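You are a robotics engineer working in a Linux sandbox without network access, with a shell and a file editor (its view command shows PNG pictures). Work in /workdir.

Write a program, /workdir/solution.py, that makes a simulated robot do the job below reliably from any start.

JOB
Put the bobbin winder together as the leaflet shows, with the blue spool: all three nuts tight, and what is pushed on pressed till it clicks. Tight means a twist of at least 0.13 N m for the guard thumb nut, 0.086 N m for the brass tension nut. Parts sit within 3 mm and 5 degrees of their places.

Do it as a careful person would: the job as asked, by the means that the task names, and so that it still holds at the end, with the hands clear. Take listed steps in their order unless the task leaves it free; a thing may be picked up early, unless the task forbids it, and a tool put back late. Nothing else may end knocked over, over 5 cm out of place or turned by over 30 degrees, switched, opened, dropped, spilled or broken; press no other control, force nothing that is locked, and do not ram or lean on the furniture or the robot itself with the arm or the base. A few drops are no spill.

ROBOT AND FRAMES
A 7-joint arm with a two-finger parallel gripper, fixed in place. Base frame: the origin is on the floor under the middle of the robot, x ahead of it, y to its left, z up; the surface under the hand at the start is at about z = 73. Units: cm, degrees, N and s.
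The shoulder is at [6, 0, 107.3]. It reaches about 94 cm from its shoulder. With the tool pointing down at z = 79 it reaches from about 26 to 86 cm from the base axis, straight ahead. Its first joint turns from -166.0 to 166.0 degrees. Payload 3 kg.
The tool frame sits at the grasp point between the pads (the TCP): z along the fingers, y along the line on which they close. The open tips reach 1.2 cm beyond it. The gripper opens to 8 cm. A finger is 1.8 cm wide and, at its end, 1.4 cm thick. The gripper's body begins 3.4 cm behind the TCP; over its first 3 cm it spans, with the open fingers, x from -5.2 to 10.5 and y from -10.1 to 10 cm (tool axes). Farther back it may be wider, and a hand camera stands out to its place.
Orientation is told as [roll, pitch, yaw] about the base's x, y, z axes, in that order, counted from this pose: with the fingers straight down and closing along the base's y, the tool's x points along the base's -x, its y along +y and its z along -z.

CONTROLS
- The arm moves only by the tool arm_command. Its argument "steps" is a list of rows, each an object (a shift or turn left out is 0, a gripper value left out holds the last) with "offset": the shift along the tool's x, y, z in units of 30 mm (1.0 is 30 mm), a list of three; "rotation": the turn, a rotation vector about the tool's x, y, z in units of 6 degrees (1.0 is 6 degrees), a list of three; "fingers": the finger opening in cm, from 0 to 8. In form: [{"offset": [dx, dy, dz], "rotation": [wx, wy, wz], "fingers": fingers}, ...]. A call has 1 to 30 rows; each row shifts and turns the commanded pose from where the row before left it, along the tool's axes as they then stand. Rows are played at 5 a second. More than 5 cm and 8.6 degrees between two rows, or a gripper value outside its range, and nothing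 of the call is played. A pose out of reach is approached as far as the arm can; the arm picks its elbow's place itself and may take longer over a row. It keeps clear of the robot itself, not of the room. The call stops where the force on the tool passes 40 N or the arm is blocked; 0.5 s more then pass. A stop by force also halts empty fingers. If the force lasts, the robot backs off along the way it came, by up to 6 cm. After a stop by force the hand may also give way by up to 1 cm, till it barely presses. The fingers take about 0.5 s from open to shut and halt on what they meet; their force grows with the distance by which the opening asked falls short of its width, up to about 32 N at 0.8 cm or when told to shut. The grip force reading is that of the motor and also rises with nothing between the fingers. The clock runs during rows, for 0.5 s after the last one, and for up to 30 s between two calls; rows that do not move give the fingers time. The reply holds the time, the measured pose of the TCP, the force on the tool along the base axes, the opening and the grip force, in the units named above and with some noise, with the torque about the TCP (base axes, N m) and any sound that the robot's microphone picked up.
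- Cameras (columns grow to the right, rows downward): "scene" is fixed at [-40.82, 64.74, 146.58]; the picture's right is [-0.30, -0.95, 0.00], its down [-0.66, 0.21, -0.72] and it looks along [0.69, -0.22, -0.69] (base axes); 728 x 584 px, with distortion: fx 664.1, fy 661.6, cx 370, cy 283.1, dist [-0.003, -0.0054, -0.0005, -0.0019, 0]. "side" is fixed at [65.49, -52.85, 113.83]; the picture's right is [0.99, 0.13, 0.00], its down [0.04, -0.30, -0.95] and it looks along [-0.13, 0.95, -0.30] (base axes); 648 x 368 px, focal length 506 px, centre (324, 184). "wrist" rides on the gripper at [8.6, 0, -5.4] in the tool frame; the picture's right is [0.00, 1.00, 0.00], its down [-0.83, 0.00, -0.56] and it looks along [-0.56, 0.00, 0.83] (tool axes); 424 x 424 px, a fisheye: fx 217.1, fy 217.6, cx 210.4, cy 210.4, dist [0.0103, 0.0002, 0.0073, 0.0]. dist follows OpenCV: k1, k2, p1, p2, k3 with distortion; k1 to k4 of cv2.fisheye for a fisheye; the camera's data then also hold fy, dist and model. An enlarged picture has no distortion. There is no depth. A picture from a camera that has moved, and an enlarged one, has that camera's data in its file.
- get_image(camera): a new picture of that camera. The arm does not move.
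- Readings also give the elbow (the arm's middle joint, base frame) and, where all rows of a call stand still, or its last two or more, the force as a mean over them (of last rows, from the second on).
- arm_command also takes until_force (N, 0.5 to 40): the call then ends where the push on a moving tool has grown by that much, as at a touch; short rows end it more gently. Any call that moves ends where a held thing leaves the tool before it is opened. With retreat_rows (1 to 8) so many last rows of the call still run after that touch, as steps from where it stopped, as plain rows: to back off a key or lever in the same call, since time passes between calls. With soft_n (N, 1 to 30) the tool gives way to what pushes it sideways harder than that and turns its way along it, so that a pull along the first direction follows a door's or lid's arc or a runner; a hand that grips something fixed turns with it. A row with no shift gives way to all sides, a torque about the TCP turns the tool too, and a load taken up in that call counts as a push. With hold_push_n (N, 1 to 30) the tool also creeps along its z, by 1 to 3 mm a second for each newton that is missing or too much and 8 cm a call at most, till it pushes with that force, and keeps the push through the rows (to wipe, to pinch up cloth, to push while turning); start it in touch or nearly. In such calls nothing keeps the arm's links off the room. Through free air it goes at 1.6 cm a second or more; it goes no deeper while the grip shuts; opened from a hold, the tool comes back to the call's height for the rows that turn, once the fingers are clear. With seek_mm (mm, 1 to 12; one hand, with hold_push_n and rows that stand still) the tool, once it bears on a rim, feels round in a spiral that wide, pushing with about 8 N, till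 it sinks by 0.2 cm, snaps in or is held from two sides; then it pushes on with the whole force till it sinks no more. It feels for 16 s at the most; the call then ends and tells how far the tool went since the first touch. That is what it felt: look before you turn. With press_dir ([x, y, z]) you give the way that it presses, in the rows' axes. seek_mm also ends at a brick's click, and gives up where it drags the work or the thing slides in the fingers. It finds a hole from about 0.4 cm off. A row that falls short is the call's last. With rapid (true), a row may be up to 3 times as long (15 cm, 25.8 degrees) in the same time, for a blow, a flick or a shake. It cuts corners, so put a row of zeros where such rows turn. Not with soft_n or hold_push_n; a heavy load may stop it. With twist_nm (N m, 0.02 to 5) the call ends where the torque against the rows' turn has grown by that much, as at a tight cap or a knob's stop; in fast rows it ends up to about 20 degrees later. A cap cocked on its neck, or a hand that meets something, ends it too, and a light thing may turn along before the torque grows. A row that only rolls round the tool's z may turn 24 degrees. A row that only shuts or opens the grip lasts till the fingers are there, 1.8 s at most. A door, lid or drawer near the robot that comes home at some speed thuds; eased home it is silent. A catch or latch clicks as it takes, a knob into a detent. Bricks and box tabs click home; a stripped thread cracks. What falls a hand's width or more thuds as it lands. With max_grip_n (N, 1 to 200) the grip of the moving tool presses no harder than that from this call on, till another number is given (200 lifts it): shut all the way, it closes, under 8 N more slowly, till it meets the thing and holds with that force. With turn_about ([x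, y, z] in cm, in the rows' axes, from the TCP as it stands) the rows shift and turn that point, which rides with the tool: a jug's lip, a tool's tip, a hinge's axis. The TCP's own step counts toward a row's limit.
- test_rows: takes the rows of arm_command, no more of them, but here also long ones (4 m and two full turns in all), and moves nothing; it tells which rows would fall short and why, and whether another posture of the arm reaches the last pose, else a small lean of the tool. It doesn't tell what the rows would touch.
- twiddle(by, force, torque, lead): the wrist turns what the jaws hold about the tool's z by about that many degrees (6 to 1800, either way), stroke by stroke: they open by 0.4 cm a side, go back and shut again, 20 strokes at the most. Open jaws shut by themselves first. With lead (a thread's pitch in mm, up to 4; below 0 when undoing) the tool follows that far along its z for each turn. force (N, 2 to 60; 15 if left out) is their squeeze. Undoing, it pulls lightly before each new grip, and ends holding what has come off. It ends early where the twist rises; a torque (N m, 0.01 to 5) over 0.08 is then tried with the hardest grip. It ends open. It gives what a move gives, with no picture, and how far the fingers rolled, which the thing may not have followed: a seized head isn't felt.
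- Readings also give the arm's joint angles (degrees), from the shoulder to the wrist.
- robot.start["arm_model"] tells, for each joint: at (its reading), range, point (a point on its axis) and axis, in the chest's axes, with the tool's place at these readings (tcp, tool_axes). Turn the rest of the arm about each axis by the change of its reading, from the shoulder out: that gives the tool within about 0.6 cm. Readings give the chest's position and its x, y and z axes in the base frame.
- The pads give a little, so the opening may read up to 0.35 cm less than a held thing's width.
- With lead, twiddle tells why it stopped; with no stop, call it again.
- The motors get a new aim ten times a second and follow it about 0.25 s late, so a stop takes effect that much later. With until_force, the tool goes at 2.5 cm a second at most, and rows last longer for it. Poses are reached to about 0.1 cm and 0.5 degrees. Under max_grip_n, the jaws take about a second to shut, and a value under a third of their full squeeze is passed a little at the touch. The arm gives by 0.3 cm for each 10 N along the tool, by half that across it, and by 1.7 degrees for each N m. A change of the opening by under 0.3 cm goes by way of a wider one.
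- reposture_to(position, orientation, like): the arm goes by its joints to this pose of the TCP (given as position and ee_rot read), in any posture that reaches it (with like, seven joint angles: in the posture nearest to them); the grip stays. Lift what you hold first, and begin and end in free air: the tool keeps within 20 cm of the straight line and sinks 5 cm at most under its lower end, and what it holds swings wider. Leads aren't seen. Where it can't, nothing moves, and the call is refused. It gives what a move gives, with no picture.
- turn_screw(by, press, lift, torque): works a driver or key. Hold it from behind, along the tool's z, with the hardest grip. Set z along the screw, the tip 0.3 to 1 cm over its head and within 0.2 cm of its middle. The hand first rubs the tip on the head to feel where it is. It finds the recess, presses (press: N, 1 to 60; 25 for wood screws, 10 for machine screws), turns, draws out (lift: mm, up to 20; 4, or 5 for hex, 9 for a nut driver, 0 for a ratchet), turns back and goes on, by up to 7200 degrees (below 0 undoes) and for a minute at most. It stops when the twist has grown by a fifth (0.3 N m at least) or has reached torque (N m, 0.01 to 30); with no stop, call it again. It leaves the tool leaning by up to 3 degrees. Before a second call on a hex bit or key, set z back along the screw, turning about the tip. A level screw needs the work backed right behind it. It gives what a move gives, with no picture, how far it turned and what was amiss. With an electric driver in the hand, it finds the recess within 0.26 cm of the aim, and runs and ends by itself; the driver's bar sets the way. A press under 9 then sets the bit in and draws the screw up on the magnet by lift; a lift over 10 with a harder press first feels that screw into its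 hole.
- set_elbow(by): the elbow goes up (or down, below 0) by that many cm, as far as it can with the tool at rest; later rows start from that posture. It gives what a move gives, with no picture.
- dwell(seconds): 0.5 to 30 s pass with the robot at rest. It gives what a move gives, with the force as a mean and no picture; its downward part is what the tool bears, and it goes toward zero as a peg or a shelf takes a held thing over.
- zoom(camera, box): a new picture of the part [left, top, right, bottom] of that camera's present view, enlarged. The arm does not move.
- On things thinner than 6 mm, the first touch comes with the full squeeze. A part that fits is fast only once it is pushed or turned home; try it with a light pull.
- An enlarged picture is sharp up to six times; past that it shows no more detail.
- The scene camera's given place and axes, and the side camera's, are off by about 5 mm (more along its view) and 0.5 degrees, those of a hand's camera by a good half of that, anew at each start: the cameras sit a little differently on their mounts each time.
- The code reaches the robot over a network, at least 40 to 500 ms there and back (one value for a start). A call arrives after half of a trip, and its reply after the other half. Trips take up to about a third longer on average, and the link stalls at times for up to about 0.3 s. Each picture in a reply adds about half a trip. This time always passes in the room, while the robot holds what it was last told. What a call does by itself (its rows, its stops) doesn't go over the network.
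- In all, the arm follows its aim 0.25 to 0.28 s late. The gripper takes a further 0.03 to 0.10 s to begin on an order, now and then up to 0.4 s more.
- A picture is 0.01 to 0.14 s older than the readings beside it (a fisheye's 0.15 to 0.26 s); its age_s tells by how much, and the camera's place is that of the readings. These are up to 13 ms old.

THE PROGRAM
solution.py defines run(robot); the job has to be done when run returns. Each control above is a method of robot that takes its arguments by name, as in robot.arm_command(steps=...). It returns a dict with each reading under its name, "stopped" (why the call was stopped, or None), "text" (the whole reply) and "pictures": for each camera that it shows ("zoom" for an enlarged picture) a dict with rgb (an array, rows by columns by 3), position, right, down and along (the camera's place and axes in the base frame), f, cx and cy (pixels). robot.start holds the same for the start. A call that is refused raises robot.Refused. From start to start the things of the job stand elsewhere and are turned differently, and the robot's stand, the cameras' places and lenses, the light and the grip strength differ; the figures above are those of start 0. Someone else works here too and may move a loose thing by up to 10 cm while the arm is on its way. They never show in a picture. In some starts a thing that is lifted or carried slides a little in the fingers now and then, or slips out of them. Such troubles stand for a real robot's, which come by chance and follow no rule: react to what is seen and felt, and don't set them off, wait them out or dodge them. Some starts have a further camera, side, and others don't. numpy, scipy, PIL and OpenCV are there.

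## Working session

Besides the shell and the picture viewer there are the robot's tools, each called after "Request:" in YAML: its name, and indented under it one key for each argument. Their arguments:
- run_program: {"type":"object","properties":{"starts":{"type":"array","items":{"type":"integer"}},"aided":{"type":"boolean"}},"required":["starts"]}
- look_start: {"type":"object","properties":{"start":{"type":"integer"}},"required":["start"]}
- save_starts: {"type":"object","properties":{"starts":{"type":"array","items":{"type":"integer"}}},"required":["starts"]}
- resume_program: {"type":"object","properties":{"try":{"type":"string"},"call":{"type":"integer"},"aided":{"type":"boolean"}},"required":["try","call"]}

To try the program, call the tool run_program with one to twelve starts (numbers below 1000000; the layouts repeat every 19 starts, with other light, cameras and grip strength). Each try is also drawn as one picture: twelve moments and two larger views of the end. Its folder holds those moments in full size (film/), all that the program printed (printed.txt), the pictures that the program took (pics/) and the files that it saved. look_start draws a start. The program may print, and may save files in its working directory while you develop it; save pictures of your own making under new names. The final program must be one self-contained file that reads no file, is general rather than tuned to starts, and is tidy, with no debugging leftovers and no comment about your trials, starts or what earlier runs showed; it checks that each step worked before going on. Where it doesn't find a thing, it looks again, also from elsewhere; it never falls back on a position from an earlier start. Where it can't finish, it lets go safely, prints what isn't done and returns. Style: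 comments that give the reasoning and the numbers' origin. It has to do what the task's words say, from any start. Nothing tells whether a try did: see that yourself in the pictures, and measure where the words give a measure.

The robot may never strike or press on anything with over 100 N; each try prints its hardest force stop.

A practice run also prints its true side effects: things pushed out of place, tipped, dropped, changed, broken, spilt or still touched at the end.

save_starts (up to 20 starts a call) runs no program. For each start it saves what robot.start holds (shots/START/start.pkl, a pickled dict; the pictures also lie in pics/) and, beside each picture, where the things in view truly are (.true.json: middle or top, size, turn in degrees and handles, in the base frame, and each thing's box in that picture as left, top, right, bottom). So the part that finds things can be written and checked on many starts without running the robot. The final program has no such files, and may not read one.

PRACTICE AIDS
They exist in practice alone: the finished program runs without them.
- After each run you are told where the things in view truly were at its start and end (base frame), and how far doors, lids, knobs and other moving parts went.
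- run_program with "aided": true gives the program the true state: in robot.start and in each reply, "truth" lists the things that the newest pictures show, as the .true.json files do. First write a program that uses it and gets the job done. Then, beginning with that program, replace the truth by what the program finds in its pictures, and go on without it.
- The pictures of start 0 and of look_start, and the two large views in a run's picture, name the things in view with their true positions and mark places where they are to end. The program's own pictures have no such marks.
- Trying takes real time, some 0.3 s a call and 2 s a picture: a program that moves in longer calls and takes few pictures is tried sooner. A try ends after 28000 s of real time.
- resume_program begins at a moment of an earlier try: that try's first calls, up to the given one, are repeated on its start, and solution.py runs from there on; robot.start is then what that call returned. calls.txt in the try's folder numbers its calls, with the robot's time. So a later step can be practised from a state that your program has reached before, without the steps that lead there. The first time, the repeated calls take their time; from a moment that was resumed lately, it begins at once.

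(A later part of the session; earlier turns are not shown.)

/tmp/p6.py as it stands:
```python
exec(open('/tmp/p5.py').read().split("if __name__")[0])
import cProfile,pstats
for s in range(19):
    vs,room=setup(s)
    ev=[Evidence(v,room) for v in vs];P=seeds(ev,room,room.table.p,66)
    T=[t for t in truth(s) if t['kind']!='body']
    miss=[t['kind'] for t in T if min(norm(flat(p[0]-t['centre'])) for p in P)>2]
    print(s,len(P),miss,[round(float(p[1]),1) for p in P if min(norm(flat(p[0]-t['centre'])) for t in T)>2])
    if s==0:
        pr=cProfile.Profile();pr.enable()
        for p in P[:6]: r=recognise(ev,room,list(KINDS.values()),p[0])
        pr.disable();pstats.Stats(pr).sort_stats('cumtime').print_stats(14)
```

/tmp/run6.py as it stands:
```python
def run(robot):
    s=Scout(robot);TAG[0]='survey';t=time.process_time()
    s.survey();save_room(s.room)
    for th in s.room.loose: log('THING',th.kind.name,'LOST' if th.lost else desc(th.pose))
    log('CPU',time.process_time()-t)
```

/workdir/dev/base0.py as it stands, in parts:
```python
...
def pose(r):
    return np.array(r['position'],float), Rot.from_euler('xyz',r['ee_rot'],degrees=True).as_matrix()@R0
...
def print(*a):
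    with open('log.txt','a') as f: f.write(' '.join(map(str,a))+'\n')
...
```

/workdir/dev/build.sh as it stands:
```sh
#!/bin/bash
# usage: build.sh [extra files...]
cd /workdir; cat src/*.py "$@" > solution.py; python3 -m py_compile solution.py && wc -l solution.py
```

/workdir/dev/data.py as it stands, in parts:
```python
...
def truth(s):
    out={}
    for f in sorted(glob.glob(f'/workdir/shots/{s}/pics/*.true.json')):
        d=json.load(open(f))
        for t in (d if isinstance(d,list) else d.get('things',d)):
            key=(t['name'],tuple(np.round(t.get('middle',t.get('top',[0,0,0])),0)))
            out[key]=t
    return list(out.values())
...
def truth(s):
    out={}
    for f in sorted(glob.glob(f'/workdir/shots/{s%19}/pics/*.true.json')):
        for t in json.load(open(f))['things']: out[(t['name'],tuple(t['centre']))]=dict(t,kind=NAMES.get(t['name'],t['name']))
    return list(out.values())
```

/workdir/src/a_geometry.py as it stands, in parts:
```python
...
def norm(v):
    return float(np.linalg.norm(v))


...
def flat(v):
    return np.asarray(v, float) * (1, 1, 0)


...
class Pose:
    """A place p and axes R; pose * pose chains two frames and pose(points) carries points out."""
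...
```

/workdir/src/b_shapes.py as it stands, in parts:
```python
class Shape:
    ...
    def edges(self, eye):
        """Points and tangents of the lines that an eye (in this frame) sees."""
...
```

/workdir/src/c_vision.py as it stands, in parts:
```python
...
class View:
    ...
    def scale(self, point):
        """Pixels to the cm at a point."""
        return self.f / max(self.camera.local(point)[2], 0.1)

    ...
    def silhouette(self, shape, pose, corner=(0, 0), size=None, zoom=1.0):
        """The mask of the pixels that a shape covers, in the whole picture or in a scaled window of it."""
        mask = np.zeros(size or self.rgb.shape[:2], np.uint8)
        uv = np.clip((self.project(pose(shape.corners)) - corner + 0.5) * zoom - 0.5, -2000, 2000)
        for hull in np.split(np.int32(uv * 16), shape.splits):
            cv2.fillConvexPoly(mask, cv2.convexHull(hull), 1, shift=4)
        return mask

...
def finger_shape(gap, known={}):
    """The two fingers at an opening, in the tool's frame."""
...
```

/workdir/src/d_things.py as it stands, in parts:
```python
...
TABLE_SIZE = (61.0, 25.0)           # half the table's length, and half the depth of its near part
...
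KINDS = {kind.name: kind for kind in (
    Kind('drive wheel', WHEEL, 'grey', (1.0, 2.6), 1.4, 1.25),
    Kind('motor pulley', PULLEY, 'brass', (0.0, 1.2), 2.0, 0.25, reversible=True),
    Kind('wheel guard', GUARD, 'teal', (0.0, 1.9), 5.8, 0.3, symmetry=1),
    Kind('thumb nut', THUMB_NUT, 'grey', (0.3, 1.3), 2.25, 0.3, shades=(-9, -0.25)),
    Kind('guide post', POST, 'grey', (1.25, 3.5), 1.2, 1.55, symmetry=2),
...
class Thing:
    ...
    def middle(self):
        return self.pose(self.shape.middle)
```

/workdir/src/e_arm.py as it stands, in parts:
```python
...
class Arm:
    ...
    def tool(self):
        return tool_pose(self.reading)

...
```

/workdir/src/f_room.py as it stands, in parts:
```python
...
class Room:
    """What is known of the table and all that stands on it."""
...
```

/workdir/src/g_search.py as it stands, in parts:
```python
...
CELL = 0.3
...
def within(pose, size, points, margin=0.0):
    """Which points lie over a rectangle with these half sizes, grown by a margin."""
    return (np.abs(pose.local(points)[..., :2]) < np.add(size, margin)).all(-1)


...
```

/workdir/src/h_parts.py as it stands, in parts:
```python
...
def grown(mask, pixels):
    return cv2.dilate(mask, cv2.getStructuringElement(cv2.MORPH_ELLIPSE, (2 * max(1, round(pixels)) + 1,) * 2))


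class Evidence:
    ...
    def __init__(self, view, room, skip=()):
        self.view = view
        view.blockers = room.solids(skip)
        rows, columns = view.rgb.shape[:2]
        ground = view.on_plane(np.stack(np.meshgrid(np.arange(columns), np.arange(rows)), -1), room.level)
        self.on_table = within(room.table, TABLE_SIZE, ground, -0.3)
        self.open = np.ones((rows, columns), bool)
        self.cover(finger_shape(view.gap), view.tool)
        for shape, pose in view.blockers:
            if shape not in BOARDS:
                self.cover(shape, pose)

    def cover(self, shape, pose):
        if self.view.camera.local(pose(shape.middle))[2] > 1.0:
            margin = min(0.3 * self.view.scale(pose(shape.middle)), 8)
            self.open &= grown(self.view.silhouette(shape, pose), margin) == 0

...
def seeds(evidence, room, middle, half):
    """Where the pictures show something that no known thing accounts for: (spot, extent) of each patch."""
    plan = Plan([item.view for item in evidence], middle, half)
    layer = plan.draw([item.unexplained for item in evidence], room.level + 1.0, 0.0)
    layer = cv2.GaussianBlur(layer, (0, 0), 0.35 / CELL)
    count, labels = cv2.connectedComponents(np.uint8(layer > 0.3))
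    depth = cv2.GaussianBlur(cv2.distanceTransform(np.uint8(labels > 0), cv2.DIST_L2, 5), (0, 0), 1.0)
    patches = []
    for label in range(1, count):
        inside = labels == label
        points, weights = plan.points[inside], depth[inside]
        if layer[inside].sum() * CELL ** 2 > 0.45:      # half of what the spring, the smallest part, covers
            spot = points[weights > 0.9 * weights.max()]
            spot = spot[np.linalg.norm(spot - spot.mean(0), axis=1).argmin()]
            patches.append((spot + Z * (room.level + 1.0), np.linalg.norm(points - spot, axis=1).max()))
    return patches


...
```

View /tmp/o.png

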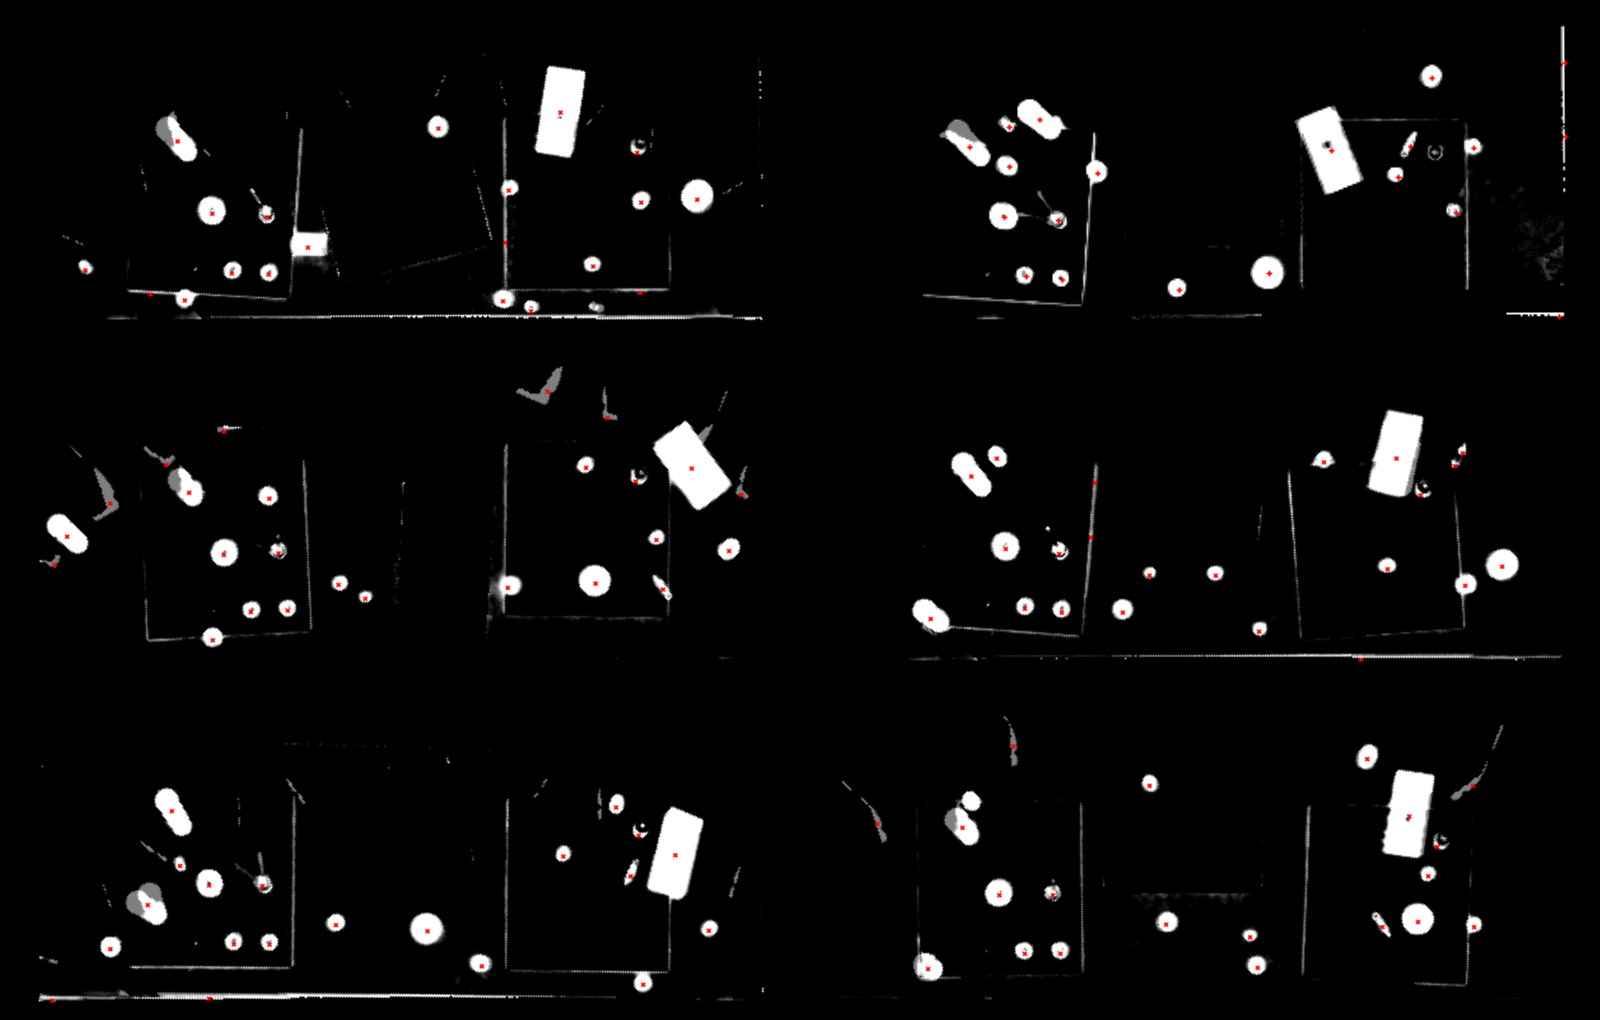

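```bash
cd /workdir && python3 - <<'EOF'
p='src/h_parts.py';s=open(p).read()
s=s.replace("""        self.on_table = within(room.table, TABLE_SIZE, ground, -0.3)
        self.open = np.ones((rows, columns), bool)
        self.cover(finger_shape(view.gap), view.tool)
""","""        self.on_table = within(room.table, TABLE_SIZE, ground, -0.5)
        self.open = grown(view.silhouette(finger_shape(view.gap), view.tool), 0.4 * view.scale(view.tool.p)) == 0
""")
s=s.replace("""    return cv2.dilate(mask, cv2.getStructuringElement(cv2.MORPH_ELLIPSE, (2 * max(1, round(pixels)) + 1,) * 2))
""","""    return np.uint8(cv2.distanceTransform(1 - mask, cv2.DIST_L2, 3) <= max(pixels, 1.0))
""")
s=s.replace("""    layer = cv2.GaussianBlur(layer, (0, 0), 0.35 / CELL)
    count, labels""","""    # Fill the parts' bores, then wipe out the thin shadows along the boards' edges.
    layer = cv2.morphologyEx(layer, cv2.MORPH_CLOSE, np.ones((3, 3)))
    layer = cv2.morphologyEx(layer, cv2.MORPH_OPEN, cv2.getStructuringElement(cv2.MORPH_CROSS, (3, 3)))
    layer = cv2.GaussianBlur(layer, (0, 0), 1.0)
    count, labels""")
open(p,'w').write(s)
EOF
sed -i 's/if s==0:/if s==-1:/' /tmp/p6.py; python3 /tmp/p6.py 2>&1 | cut -c1-170; dev/build.sh dev/hooks.py /tmp/run6.py
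```

```text
0 18 [] [1.2, 2.0, 4.3]
1 18 ['brass nut'] [0.9, 6.2, 2.2, 4.3]
2 18 [] [1.3, 2.0, 4.0]
3 19 ['blue spool'] [1.6, 2.0, 1.3, 4.4, 4.7]
4 18 [] [1.3, 2.1, 4.5]
5 18 ['blue spool'] [1.2, 2.2, 5.0, 4.7]
6 18 [] [1.3, 1.8, 3.8]
7 19 [] [1.6, 4.1, 4.7, 1.9]
8 19 [] [1.3, 6.4, 1.9, 4.5]
9 18 ['blue spool'] [1.2, 2.1, 4.4, 5.6]
10 18 [] [1.5, 1.9, 3.9]
11 18 [] [1.3, 2.3, 4.2]
12 18 [] [1.3, 1.8, 3.4]
13 17 ['brass nut'] [1.2, 4.0, 1.9]
14 18 [] [1.3, 2.2, 3.3]
15 18 [] [1.9, 4.7]
16 19 [] [1.2, 3.4, 1.9, 3.9]
17 19 ['blue spool'] [1.2, 17.0, 4.2, 1.9, 5.0]
18 17 ['brass nut'] [1.3, 1.9, 5.9]
1366 solution.py
```

Request:
run_program:
  starts: [38,39,40,46]

```text
start 38: the program ran to its end; ended at 157 s after 83 calls; force stops 0; side effects: none; picture: runs/015_start38/film.png
truly, at the start (base frame, cm): bobbin winder body middle [46.3, 46.0, 77.1], turned -31.0 degrees; drive wheel middle [83.7, 14.5, 74.9], turned -79.0 degrees; wheel guard middle [76.4, 40.1, 74.7], turned -144.0 degrees; tension disc middle [24.0, 56.0, 74.8], turned -49.0 degrees; tension disc middle [20.1, 60.5, 74.8], turned -49.0 degrees; tension spring middle [3.2, 78.7, 73.7], turned -179.0 degrees; felt pad middle [24.6, 69.8, 74.8], turned -49.0 degrees; tall blue spool middle [32.1, 54.5, 74.7], turned -138.0 degrees; motor pulley middle [50.7, 21.1, 73.6], turned 162.0 degrees; guard thumb nut middle [62.2, 37.4, 74.4], turned -87.0 degrees; guard thumb nut middle [62.8, 18.8, 74.4], turned -62.0 degrees; empty bobbin middle [76.0, 20.4, 74.3], turned 70.0 degrees; speed knob middle [48.4, 25.3, 73.9], turned -116.0 degrees; thread guide post middle [58.0, 13.6, 75.4], turned 7.0 degrees; brass tension nut middle [11.3, 63.1, 74.0], turned -176.0 degrees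; spool pin middle [30.5, 63.0, 78.6], turned -49.0 degrees
truly, at the end (base frame, cm): bobbin winder body middle [46.3, 46.0, 77.1], turned -31.0 degrees; drive wheel middle [83.7, 14.5, 74.9], turned -79.0 degrees; wheel guard middle [76.4, 40.1, 74.7], turned -144.0 degrees; tension disc middle [24.0, 56.0, 74.8], turned -49.0 degrees; tension disc middle [20.1, 60.5, 74.8], turned -49.0 degrees; tension spring middle [3.2, 78.7, 73.7], turned -179.0 degrees; felt pad middle [24.6, 69.8, 74.8], turned -49.0 degrees; tall blue spool middle [32.1, 54.5, 74.7], turned -138.0 degrees; motor pulley middle [50.7, 21.1, 73.6], turned 162.0 degrees; guard thumb nut middle [62.2, 37.4, 74.4], turned -87.0 degrees; guard thumb nut middle [62.8, 18.8, 74.4], turned -62.0 degrees; empty bobbin middle [76.0, 20.4, 74.3], turned 70.0 degrees; speed knob middle [48.4, 25.3, 73.9], turned -116.0 degrees; thread guide post middle [58.0, 13.6, 75.4], turned 7.0 degrees; brass tension nut middle [11.3, 63.1, 74.0], turned -176.0 degrees; spool pin middle [30.5, 63.0, 78.6], turned -49.0 degrees

start 39: the program ran to its end; ended at 179 s after 88 calls; force stops 0; side effects: none; picture: runs/015_start39/film.png
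truly, at the start (base frame, cm): bobbin winder body middle [31.5, 45.8, 77.1], turned 54.0 degrees; drive wheel middle [56.1, 33.7, 75.7], turned -57.0 degrees; wheel guard middle [71.8, 28.7, 74.5], turned 42.0 degrees; tension disc middle [3.9, 55.4, 74.8], turned -46.0 degrees; tension disc middle [-0.3, 59.7, 74.8], turned -46.0 degrees; tension spring middle [14.6, 46.7, 73.7], turned -113.0 degrees; felt pad middle [3.7, 69.2, 74.8], turned -46.0 degrees; tall blue spool middle [19.2, 59.3, 74.6], turned 47.0 degrees; motor pulley middle [34.6, 24.3, 74.4], turned 128.0 degrees; guard thumb nut middle [63.0, 45.5, 73.6], turned -62.0 degrees; guard thumb nut middle [61.9, 29.0, 74.4], turned 166.0 degrees; empty bobbin middle [48.7, 5.1, 74.0], turned 95.0 degrees; speed knob middle [44.9, 39.2, 73.9], turned -64.0 degrees; thread guide post middle [32.4, 26.7, 75.4], turned 134.0 degrees; brass tension nut middle [21.7, 54.6, 73.6], turned -104.0 degrees; spool pin middle [10.0, 62.7, 78.6], turned -46.0 degrees
truly, at the end (base frame, cm): bobbin winder body middle [31.5, 45.8, 77.1], turned 54.0 degrees; drive wheel middle [56.1, 33.7, 75.7], turned -57.0 degrees; wheel guard middle [71.8, 28.7, 74.5], turned 42.0 degrees; tension disc middle [3.9, 55.4, 74.8], turned -46.0 degrees; tension disc middle [-0.3, 59.7, 74.8], turned -46.0 degrees; tension spring middle [14.6, 46.7, 73.7], turned -113.0 degrees; felt pad middle [3.7, 69.2, 74.8], turned -46.0 degrees; tall blue spool middle [19.2, 59.3, 74.6], turned 47.0 degrees; motor pulley middle [34.6, 24.3, 74.4], turned 128.0 degrees; guard thumb nut middle [63.0, 45.5, 73.6], turned -62.0 degrees; guard thumb nut middle [61.9, 29.0, 74.4], turned 166.0 degrees; empty bobbin middle [48.7, 5.1, 74.0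], turned 95.0 degrees; speed knob middle [44.9, 39.2, 73.9], turned -64.0 degrees; thread guide post middle [32.4, 26.7, 75.4], turned 134.0 degrees; brass tension nut middle [21.7, 54.6, 73.6], turned -104.0 degrees; spool pin middle [10.0, 62.7, 78.6], turned -46.0 degrees

start 40: the program ran to its end; ended at 176 s after 82 calls; force stops 0; side effects: none; picture: runs/015_start40/film.png
truly, at the start (base frame, cm): bobbin winder body middle [37.0, 32.8, 77.1], turned -130.0 degrees; drive wheel middle [68.7, 30.2, 75.4], turned -53.0 degrees; wheel guard middle [57.0, 25.0, 74.7], turned 13.0 degrees; tension disc middle [14.4, 46.2, 74.8], turned -45.0 degrees; tension disc middle [10.1, 50.4, 74.8], turned -45.0 degrees; tension spring middle [25.0, 40.6, 73.7], turned 123.0 degrees; felt pad middle [14.0, 60.0, 74.8], turned -45.0 degrees; tall blue spool middle [9.4, 81.8, 75.6], turned 129.0 degrees; motor pulley middle [56.9, 1.4, 74.4], turned 173.0 degrees; guard thumb nut middle [79.7, 28.4, 73.6], turned 173.0 degrees; guard thumb nut middle [43.6, 55.1, 73.6], turned -69.0 degrees; empty bobbin middle [59.8, 39.6, 73.5], turned 76.0 degrees; speed knob middle [52.3, 6.2, 74.7], turned 143.0 degrees; thread guide post middle [69.7, 21.4, 74.4], turned -30.0 degrees; brass tension nut middle [30.3, 62.2, 74.4], turned 70.0 degrees; spool pin middle [20.4, 53.6, 78.6], turned -45.0 degrees
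truly, at the end (base frame, cm): bobbin winder body middle [37.0, 32.8, 77.1], turned -130.0 degrees; drive wheel middle [68.7, 30.2, 75.4], turned -53.0 degrees; wheel guard middle [57.0, 25.0, 74.7], turned 13.0 degrees; tension disc middle [14.4, 46.2, 74.8], turned -45.0 degrees; tension disc middle [10.1, 50.4, 74.8], turned -45.0 degrees; tension spring middle [25.0, 40.6, 73.7], turned 123.0 degrees; felt pad middle [14.0, 60.0, 74.8], turned -45.0 degrees; tall blue spool middle [9.4, 81.8, 75.6], turned 129.0 degrees; motor pulley middle [56.9, 1.4, 74.4], turned 173.0 degrees; guard thumb nut middle [79.7, 28.4, 73.6], turned 173.0 degrees; guard thumb nut middle [43.6, 55.1, 73.6], turned -69.0 degrees; empty bobbin middle [59.8, 39.6, 73.5], turned 76.0 degrees; speed knob middle [52.3, 6.2, 74.7], turned 143.0 degrees; thread guide post middle [69.7, 21.4, 74.4], turned -30.0 degrees; brass tension nut middle [30.3, 62.2, 74.4], turned 70.0 degrees; spool pin middle [20.4, 53.6, 78.6], turned -45.0 degrees

start 46: the program ran to its end; ended at 180 s after 85 calls; force stops 0; side effects: none; picture: runs/015_start46/film.png
truly, at the start (base frame, cm): bobbin winder body middle [43.0, 42.2, 77.1], turned -136.0 degrees; drive wheel middle [47.8, 24.6, 75.7], turned 62.0 degrees; wheel guard middle [84.0, 25.7, 73.9], turned 64.0 degrees; tension disc middle [14.6, 53.5, 74.8], turned -45.0 degrees; tension disc middle [10.3, 57.7, 74.8], turned -45.0 degrees; tension spring middle [22.9, 36.7, 73.7], turned -53.0 degrees; felt pad middle [14.1, 67.3, 74.8], turned -45.0 degrees; tall blue spool middle [33.1, 67.8, 76.4], turned 20.0 degrees; motor pulley middle [21.2, 46.9, 73.6], turned 45.0 degrees; guard thumb nut middle [24.0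, 43.9, 73.6], turned -100.0 degrees; guard thumb nut middle [33.9, 56.2, 73.6], turned -117.0 degrees; empty bobbin middle [73.3, 43.0, 73.5], turned 81.0 degrees; speed knob middle [69.2, 16.4, 74.7], turned 65.0 degrees; thread guide post middle [55.0, 31.3, 74.4], turned -174.0 degrees; brass tension nut middle [-2.4, 68.8, 74.4], turned -9.0 degrees; spool pin middle [20.5, 61.0, 78.6], turned -45.0 degrees
truly, at the end (base frame, cm): bobbin winder body middle [43.0, 42.2, 77.1], turned -136.0 degrees; drive wheel middle [47.8, 24.6, 75.7], turned 62.0 degrees; wheel guard middle [84.0, 25.7, 73.9], turned 64.0 degrees; tension disc middle [14.6, 53.5, 74.8], turned -45.0 degrees; tension disc middle [10.3, 57.7, 74.8], turned -45.0 degrees; tension spring middle [22.9, 36.7, 73.7], turned -53.0 degrees; felt pad middle [14.1, 67.3, 74.8], turned -45.0 degrees; tall blue spool middle [33.1, 67.8, 76.4], turned 20.0 degrees; motor pulley middle [21.2, 46.9, 73.6], turned 45.0 degrees; guard thumb nut middle [24.0, 43.9, 73.6], turned -100.0 degrees; guard thumb nut middle [33.9, 56.2, 73.6], turned -117.0 degrees; empty bobbin middle [73.3, 43.0, 73.5], turned 81.0 degrees; speed knob middle [69.2, 16.4, 74.7], turned 65.0 degrees; thread guide post middle [55.0, 31.3, 74.4], turned -174.0 degrees; brass tension nut middle [-2.4, 68.8, 74.4], turned -9.0 degrees; spool pin middle [20.5, 61.0, 78.6], turned -45.0 degrees
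```

```bash
cd /workdir && cat > dev/chk.py <<'EOF'
exec(open('/workdir/dev/data.py').read())
def load_room(d,name='room'):
    r=pickle.load(open(f'/workdir/runs/{d}/{name}.pkl','rb'));room=Room();P=lambda p:None if p is None else Pose(*p)
    room.level=r['level'];room.table,room.leaflet,room.body=P(r['table']),P(r['leaflet']),P(r['body']);room.boards=[P(b) for b in r['boards']]
    room.loose=[Thing(KINDS[k],P(p)) for k,p,l in r['loose']]
    for t,(k,p,l) in zip(room.loose,r['loose']): t.lost=l
    room.mounted=[Thing(KINDS[k],P(p)) for k,p in r['mounted']];room.n=r['n']
    return room
def check_room(room,s):
    T=truth(s);out=[]
    for th in room.loose:
        if th.lost: out.append('LOST '+th.kind.name);continue
        c=[t for t in T if t['kind']==th.kind.name]
        if c:
            t=min(c,key=lambda t:norm(t['centre']-th.middle));e=norm(flat(t['centre']-th.middle));dz=th.middle[2]-room.level+73-t['centre'][2]
            dt=min(abs(th.pose.tilt-t['tilt']),abs(180-th.pose.tilt-t['tilt']) if th.kind.reversible else 999)
            if e>(.4 if t['tilt']<60 or th.kind.reversible else .8) or abs(dz)>.25 or dt>6: out.append('%s ERR %.1f dz %.1f tilt %d/%d'%(th.kind.name,e,dz,th.pose.tilt,t['tilt']))
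    return '; '.join(out)
if __name__=='__main__' and len(sys.argv)>1 and sys.argv[0].endswith('chk.py'):
    for d in sorted(glob.glob(f'/workdir/runs/{sys.argv[1]}*/room.pkl')):
        d=d.split('/')[-2];print(d,check_room(load_room(d),int(d.split('start')[1])))
EOF
python3 dev/chk.py 015; grep -h 'CAL\|CPU' runs/015*/log.txt; grep -h SEED runs/015_start{38,46}/log.txt | sed "s/np.float[0-9]*//g; s/[(),']//g" | cut -c5-130
```

```text
015_start38 LOST wheel guard; guide post ERR 0.0 dz -0.6 tilt 1/0; brass nut ERR 0.1 dz 0.0 tilt 22/33; LOST green spool
015_start39 wheel guard ERR 0.6 dz -0.6 tilt 177/5; guide post ERR 0.0 dz -0.6 tilt 0/0; spring ERR 0.1 dz 0.0 tilt 90/0
015_start40 wheel guard ERR 0.0 dz 0.0 tilt 179/0; spring ERR 0.1 dz 0.1 tilt 90/0
015_start46 wheel guard ERR 0.1 dz 0.0 tilt 179/0; blue spool ERR 1.0 dz -0.9 tilt 89/0; LOST green spool
CAL [46.32 46.02 77.25] -31.07 (0.7890895245401098, 6422) [-0.08 -0.04  0.23] [-0.46  0.21  0.06]
CPU 55.62
CAL [31.48 45.82 77.24] 53.78 (0.7968690226724964, 6544) [-0.01  0.07  0.24] [0.01 0.01 0.16]
CPU 61.31
CAL [36.99 32.76 77.23] -129.81 (0.7833298064674308, 6476) [-0.25  0.09 -0.18] [ 0.07  0.21 -0.42]
CPU 48.3
CAL [42.99 42.23 77.3 ] -136.27 (0.7792684723481508, 6516) [-0.07  0.09  0.18] [0.27 0.05 0.09]
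CPU 55.47
 [61.04 53.15 74.05] 1.9 [spool cap 0.87 0 speed knob 0.26 92 felt pad 0.18 0]
 [62.24 37.55 74.05] 1.6 [thumb nut 0.76 0 bobbin 0.63 19 tension disc 0.51 0]
 [48.44 25.25 74.05] 2.2 [speed knob 0.74 0 felt pad 0.44 0]
 [50.54 20.75 74.05] 1.5 [motor pulley 0.91 0 brass nut 0.45 179]
 [58.04 13.25 74.05] 1.2 [guide post 0.52 1 spring 0.35 90 bobbin 0.28 90]
 [62.84 18.95 74.05] 1.6 [thumb nut 0.77 0 bobbin 0.59 3 tension disc 0.49 0]
 [64.64  4.85 74.05] 3.0 []
 [76.04 20.45 74.05] 1.8 [bobbin 0.78 0 brass nut 0.42 179 speed knob 0.28 0]
 [81.74 26.75 74.05] 1.3 [tension disc 0.46 0 spring 0.36 90 bobbin 0.3 90]
 [83.54 14.45 74.05] 3.1 [drive wheel 0.76 0 blue spool 0.08 89 green spool 0.08 89]
 [76.94 40.25 74.05] 8.1 [wheel guard 0.38 179]
 [31.94 54.65 74.05] 3.6 [blue spool 0.67 89]
 [23.84 55.85 74.05] 1.8 [tension disc 0.84 0 bobbin 0.63 2 spool cap 0.51 0]
 [19.94 60.65 74.05] 1.6 [tension disc 0.8 0 bobbin 0.62 2 spool cap 0.52 0]
 [11.24 63.05 74.05] 2.2 [brass nut 0.5 22]
 [24.74 69.95 74.05] 2.6 [felt pad 0.7 0]
 [30.74 63.35 74.05] 1.7 [spool pin 0.7 0 thumb nut 0.57 89 spring 0.54 89]
 [29.84 83.75 74.05] 5.7 [green spool 0.39 92 bobbin 0.29 90 spool cap 0.28 122]
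 [ 3.14 78.35 74.05] 1.3 [spring 0.84 0 thumb nut 0.59 89 tension disc 0.46 0]
 [33.82 56.22 74.1 ] 1.5 [thumb nut 0.73 0 bobbin 0.57 1 tension disc 0.43 0]
 [23.92 43.92 74.1 ] 1.5 [thumb nut 0.79 0 bobbin 0.66 0 tension disc 0.45 0]
 [23.02 36.72 74.1 ] 1.1 [spring 0.82 0 thumb nut 0.39 179 guide post 0.37 179]
 [21.22 46.92 74.1 ] 1.3 [motor pulley 0.87 0 brass nut 0.51 0 bobbin 0.27 1]
 [14.62 53.52 74.1 ] 1.6 [tension disc 0.85 1 bobbin 0.72 2 spool cap 0.48 120]
 [10.42 57.72 74.1 ] 1.7 [tension disc 0.83 0 bobbin 0.73 1 spool cap 0.51 0]
 [20.62 61.32 74.1 ] 1.5 [spool pin 0.61 0 bobbin 0.5 1 thumb nut 0.5 89]
 [14.02 67.62 74.1 ] 2.5 [felt pad 0.66 0]
 [ 2.92 54.42 74.1 ] 2.0 [spool cap 0.86 0 bobbin 0.51 0 spring 0.42 89]
 [-2.48 69.12 74.1 ] 1.7 [brass nut 0.82 0]
 [17.92 81.12 74.1 ] 5.1 [green spool 0.37 92 guide post 0.26 89 bobbin 0.24 89]
 [33.52 70.32 74.1 ] 5.5 [blue spool 0.45 89 spool cap 0.32 121 bobbin 0.23 0]
 [66.82 48.12 74.1 ] 3.2 [spring 0.35 89 bobbin 0.32 89 drive wheel 0.32 129]
 [72.82 42.72 74.1 ] 1.7 [bobbin 0.43 0 thumb nut 0.38 90 tension disc 0.38 1]
 [55.12 31.32 74.1 ] 2.2 [spring 0.41 89 guide post 0.4 90 tension disc 0.34 0]
 [47.92 24.72 74.1 ] 2.8 [drive wheel 0.7 0 guide post 0.38 90 spool cap 0.32 120]
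 [69.52 22.62 74.1 ] 1.3 [tension disc 0.3 0 guide post 0.25 89 bobbin 0.2 89]
 [69.52 16.32 74.1 ] 2.2 [speed knob 0.59 0 felt pad 0.46 13]
 [84.22 25.92 74.1 ] 7.7 [wheel guard 0.84 179]
 [31.42 72.12 74.1 ] 1.1 [guide post 0.1 90]
```

```bash
cd /workdir; ls; wc -l src/* dev/*.py dev/*.sh; cat src/a_geometry.py src/b_shapes.py
```

```text
__pycache__
dev
pics
runs
shots
solution.py
src
start0
  122 src/a_geometry.py
  137 src/b_shapes.py
  251 src/c_vision.py
  136 src/d_things.py
  139 src/e_arm.py
   72 src/f_room.py
  108 src/g_search.py
  199 src/h_parts.py
  151 src/j_scout.py
   56 dev/base0.py
   21 dev/chk.py
   27 dev/data.py
   46 dev/hooks.py
   29 dev/lib.py
   15 dev/mont.py
   41 dev/parts_fit.py
   31 dev/pfit.py
    3 dev/build.sh
 1584 total
import collections
import functools
import itertools

import cv2
import numpy as np
from scipy.optimize import linear_sum_assignment
from scipy.spatial.transform import Rotation

cv2.setNumThreads(1)

# ----------------------------------------------------------------------------------------------
# Geometry. Lengths are in cm and angles in degrees throughout.
# ----------------------------------------------------------------------------------------------

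X, Y, Z = np.eye(3)
SHOULDER = np.array([6.0, 0.0, 107.3])
TOOL_DOWN = np.diag([-1.0, 1.0, -1.0])      # the tool's axes at roll = pitch = yaw = 0


def norm(v):
    return float(np.linalg.norm(v))


def unit(v):
    return np.asarray(v, float) / max(norm(v), 1e-12)


def flat(v):
    return np.asarray(v, float) * (1, 1, 0)


def heading(angle):
    return np.array([np.cos(np.radians(angle)), np.sin(np.radians(angle)), 0.0])


def bearing(v):
    return float(np.degrees(np.arctan2(v[1], v[0])))


def wrap(angle, middle=0.0, period=360.0):
    return (angle - middle + period / 2) % period - period / 2 + middle


def angle_between(a, b):
    return float(np.degrees(np.arccos(np.clip(unit(a) @ unit(b), -1, 1))))


def cross(a, b):
    """np.cross along the last axis, without its overhead."""
    return a[..., [1, 2, 0]] * b[..., [2, 0, 1]] - a[..., [2, 0, 1]] * b[..., [1, 2, 0]]


def turn(vector):
    """The rotation matrix of a rotation vector."""
    return cv2.Rodrigues(np.radians(np.asarray(vector, float)))[0]


def turn_vector(matrix):
    return Rotation.from_matrix(matrix).as_rotvec(degrees=True)


def swing(a, b):
    """The shortest rotation that takes direction a to direction b."""
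    axis = cross(unit(a), unit(b))
    if norm(axis) < 1e-9:
        axis = cross(unit(a), X if abs(unit(a)[0]) < 0.9 else Y)
    return turn(unit(axis) * angle_between(a, b))


def azimuth(point):
    """The direction in which a point lies from the shoulder."""
    return bearing(point - SHOULDER)


def radius(point):
    return norm(flat(point - SHOULDER))


class Pose:
    """A place p and axes R; pose * pose chains two frames and pose(points) carries points out."""

    def __init__(self, p=(0, 0, 0), R=np.eye(3)):
        self.p, self.R = np.array(p, float), np.array(R, float)

    def __call__(self, points):
        return np.asarray(points, float) @ self.R.T + self.p

    def __mul__(self, other):
        return Pose(self(other.p), self.R @ other.R)

    def local(self, points):
        return (np.asarray(points, float) - self.p) @ self.R

    def inverse(self):
        return Pose(-self.p @ self.R, self.R.T)

    def shifted(self, by):
        return Pose(self.p + by, self.R)

    def turned(self, vector, about=None):
        """This pose turned by a rotation vector (outer axes) about a point, by default its own."""
        about, R = self.p if about is None else about, turn(vector)
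        return Pose(about + R @ (self.p - about), R @ self.R)

    @property
    def axis(self):
        return self.R[:, 2]

    @property
    def tilt(self):
        return angle_between(self.axis, Z)

    @property
    def yaw(self):
        return bearing(self.R[:, 0])


def standing(p, yaw=0.0):
    return Pose(p, turn(Z * yaw))


class Shape:
    """A thing's form in its own frame, z up: round pieces, boxes and the holes in their faces.

    pieces: (x, y, bottom, top, radius at the bottom, radius at the top)
    boxes:  (x, y, bottom, top, half length, half width)
    holes:  (x, y, z, radius, +1 in an upper face or -1 in a lower one)
    wires:  (points, tangents) of further lines that show in a picture
    """

    def __init__(self, pieces=(), boxes=(), holes=(), wires=(), spacing=0.16):
        self.pieces = np.array(pieces, float).reshape(-1, 6)
        self.boxes = np.array(boxes, float).reshape(-1, 6)
        self.holes = np.array(holes, float).reshape(-1, 5)
        solids = np.vstack([self.pieces, self.boxes])
        self.bottom, self.top = solids[:, 2].min(), solids[:, 3].max()
        self.radius = max([np.hypot(x, y) + max(a, b) for x, y, _, _, a, b in self.pieces]
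                          + [np.hypot(abs(x) + a, abs(y) + b) for x, y, _, _, a, b in self.boxes])
        self.middle = Z * (self.bottom + self.top) / 2
        self.size = float(np.hypot(self.radius, (self.top - self.bottom) / 2))

        ring = np.array([heading(a) for a in range(0, 360, 18)])
        hulls = [np.vstack([(x, y, z0) + r0 * ring, (x, y, z1) + r1 * ring]) for x, y, z0, z1, r0, r1 in self.pieces]
        hulls += [np.array(list(itertools.product((x - a, x + a), (y - b, y + b), (z0, z1))))
                       for x, y, z0, z1, a, b in self.boxes]
        self.corners, self.splits = np.vstack(hulls), np.cumsum([len(hull) for hull in hulls[:-1]], dtype=int)

        rims = {(x, y, z, r) for x, y, z0, z1, r0, r1 in self.pieces for z, r in ((z0, r0), (z1, r1))}
        lines = [(*circle(*rim, spacing), 0) for rim in sorted(rims)]
        lines += [(*circle(x, y, z, r, spacing / 2), side) for x, y, z, r, side in self.holes]
        lines += [(*box_edges(*box, 3 * spacing), 0) for box in self.boxes]
        lines += [(points, tangents, 0) for points, tangents in wires]
        self.points = np.vstack([line[0] for line in lines])
        self.tangents = np.vstack([line[1] for line in lines])
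        self.sides = np.concatenate([np.full(len(line[0]), line[2]) for line in lines])

        # The flanks' outlines depend on the eye, so only their heights and radii are laid out here.
        flanks = []
        for x, y, z0, z1, r0, r1 in self.pieces:
            count = int((z1 - z0) / spacing)
            flanks += [(x, y, z0 + s * (z1 - z0), r0 + s * (r1 - r0), (r1 - r0) / (z1 - z0), side)
                       for s in (np.arange(count) + 0.5) / max(count, 1) for side in (-1, 1)]
        self.flanks = np.array(flanks).reshape(-1, 6)

    def edges(self, eye):
        """Points and tangents of the lines that an eye (in this frame) sees."""
        x, y, z, r, slope, side = self.flanks.T
        dx, dy = eye[0] - x, eye[1] - y
        grazing = (r + slope * (eye[2] - z)) / np.maximum(np.hypot(dx, dy), 1e-6)
        a = np.arctan2(dy, dx) + side * np.arccos(np.clip(grazing, -1, 1))
        outline = np.stack([x + r * np.cos(a), y + r * np.sin(a), z], 1)
        along = np.stack([slope * np.cos(a), slope * np.sin(a), np.ones_like(a)], 1)
        keep = np.abs(grazing) < 1
        facing = self.sides * (eye[2] - self.points[:, 2]) >= 0
        points = np.vstack([self.points[facing], outline[keep]])
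        tangents = np.vstack([self.tangents[facing], along[keep]])
        seen = ~self.hides(points, eye)
        return points[seen], tangents[seen]

    def hides(self, points, eye, grow=-0.012):
        """Which points this shape hides from the eye; shrunk a little, it spares its own surface."""
        ray = eye - points
        ray = np.where(np.abs(ray) < 1e-9, 1e-9, ray)
        hidden = np.zeros(len(points), bool)

        def slab(k, low, high):
            a, b = (low - points[:, k:k + 1]) / ray[:, k:k + 1], (high - points[:, k:k + 1]) / ray[:, k:k + 1]
            return np.minimum(a, b), np.maximum(a, b)

        if len(self.pieces):
            x, y, z0, z1, r0, r1 = self.pieces.T
            enter, leave = slab(2, z0 - grow / 4, z1 + grow / 4)
            enter, leave = np.maximum(enter, 0), np.minimum(leave, 1)
            dx, dy, u, v = points[:, :1] - x, points[:, 1:2] - y, ray[:, :1], ray[:, 1:2]
            t = np.clip(-(dx * u + dy * v) / (u * u + v * v), enter, leave)
            r = r0 + (r1 - r0) * np.clip((points[:, 2:] + t * ray[:, 2:] - z0) / (z1 - z0), 0, 1)
            hidden |= ((enter < leave) & (np.hypot(dx + t * u, dy + t * v) < r + grow)).any(1)
        if len(self.boxes):
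            x, y, z0, z1, a, b = self.boxes.T
            spans = [slab(0, x - a - grow, x + a + grow), slab(1, y - b - grow, y + b + grow),
                     slab(2, z0 - grow, z1 + grow)]
            enter = np.maximum(np.max([s[0] for s in spans], 0), 0)
            hidden |= (enter < np.minimum(np.min([s[1] for s in spans], 0), 1)).any(1)
        return hidden

    def distance(self, points):
        """How far points (in this frame) are outside the shape; below 0 inside it."""
        px, py, pz = (points[..., k, None] for k in range(3))
        nearest = np.full(points.shape[:-1], np.inf)
        if len(self.pieces):
            x, y, z0, z1, r0, r1 = self.pieces.T
            out = [np.hypot(px - x, py - y) - np.maximum(r0, r1), np.maximum(z0 - pz, pz - z1)]
            nearest = np.minimum(nearest, corner_distance(out).min(-1))
        if len(self.boxes):
            x, y, z0, z1, a, b = self.boxes.T
            out = [np.abs(px - x) - a, np.abs(py - y) - b, np.maximum(z0 - pz, pz - z1)]
            nearest = np.minimum(nearest, corner_distance(out).min(-1))
        return nearest

    def lowest(self, pose):
        """The height of the shape's lowest point at a pose."""
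        return float(pose(self.corners)[:, 2].min())


def corner_distance(outside):
    """The distance from a solid, given how far a point is outside each of its square faces."""
    worst = np.maximum.reduce(outside)
    return np.where(worst > 0, np.sqrt(sum(np.maximum(d, 0) ** 2 for d in outside)), worst)


def circle(x, y, z, r, spacing):
    a = np.linspace(0, 2 * np.pi, max(10, int(2 * np.pi * r / spacing)), endpoint=False)
    return (np.stack([x + r * np.cos(a), y + r * np.sin(a), np.full_like(a, z)], 1),
            np.stack([-np.sin(a), np.cos(a), np.zeros_like(a)], 1))


def box_edges(x, y, z0, z1, a, b, spacing):
    middle, half = np.array([x, y, (z0 + z1) / 2]), np.array([a, b, (z1 - z0) / 2])
    points, tangents = [], []
    for k, s, t in itertools.product(range(3), (-1, 1), (-1, 1)):
        count = max(1, int(2 * half[k] / spacing))
        edge = np.tile(np.roll([0.0, s, t], k), (count, 1))
        edge[:, k] = (2 * np.arange(count) + 1) / count - 1
        points.append(middle + edge * half)
        tangents.append(np.tile(np.eye(3)[k], (count, 1)))
    return np.vstack(points), np.vstack(tangents)


def lathe(*steps, at=(0.0, 0.0), start=0.0):
    """Round pieces stacked on each other; a step is (top, radius) or (top, radius, top radius)."""
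    tops = [start] + [step[0] for step in steps]
    return [(*at, bottom, step[0], step[1], step[-1]) for bottom, step in zip(tops, steps)]


def bore(r, bottom, top):
    return [(0, 0, top, r, 1), (0, 0, bottom, r, -1)]
```

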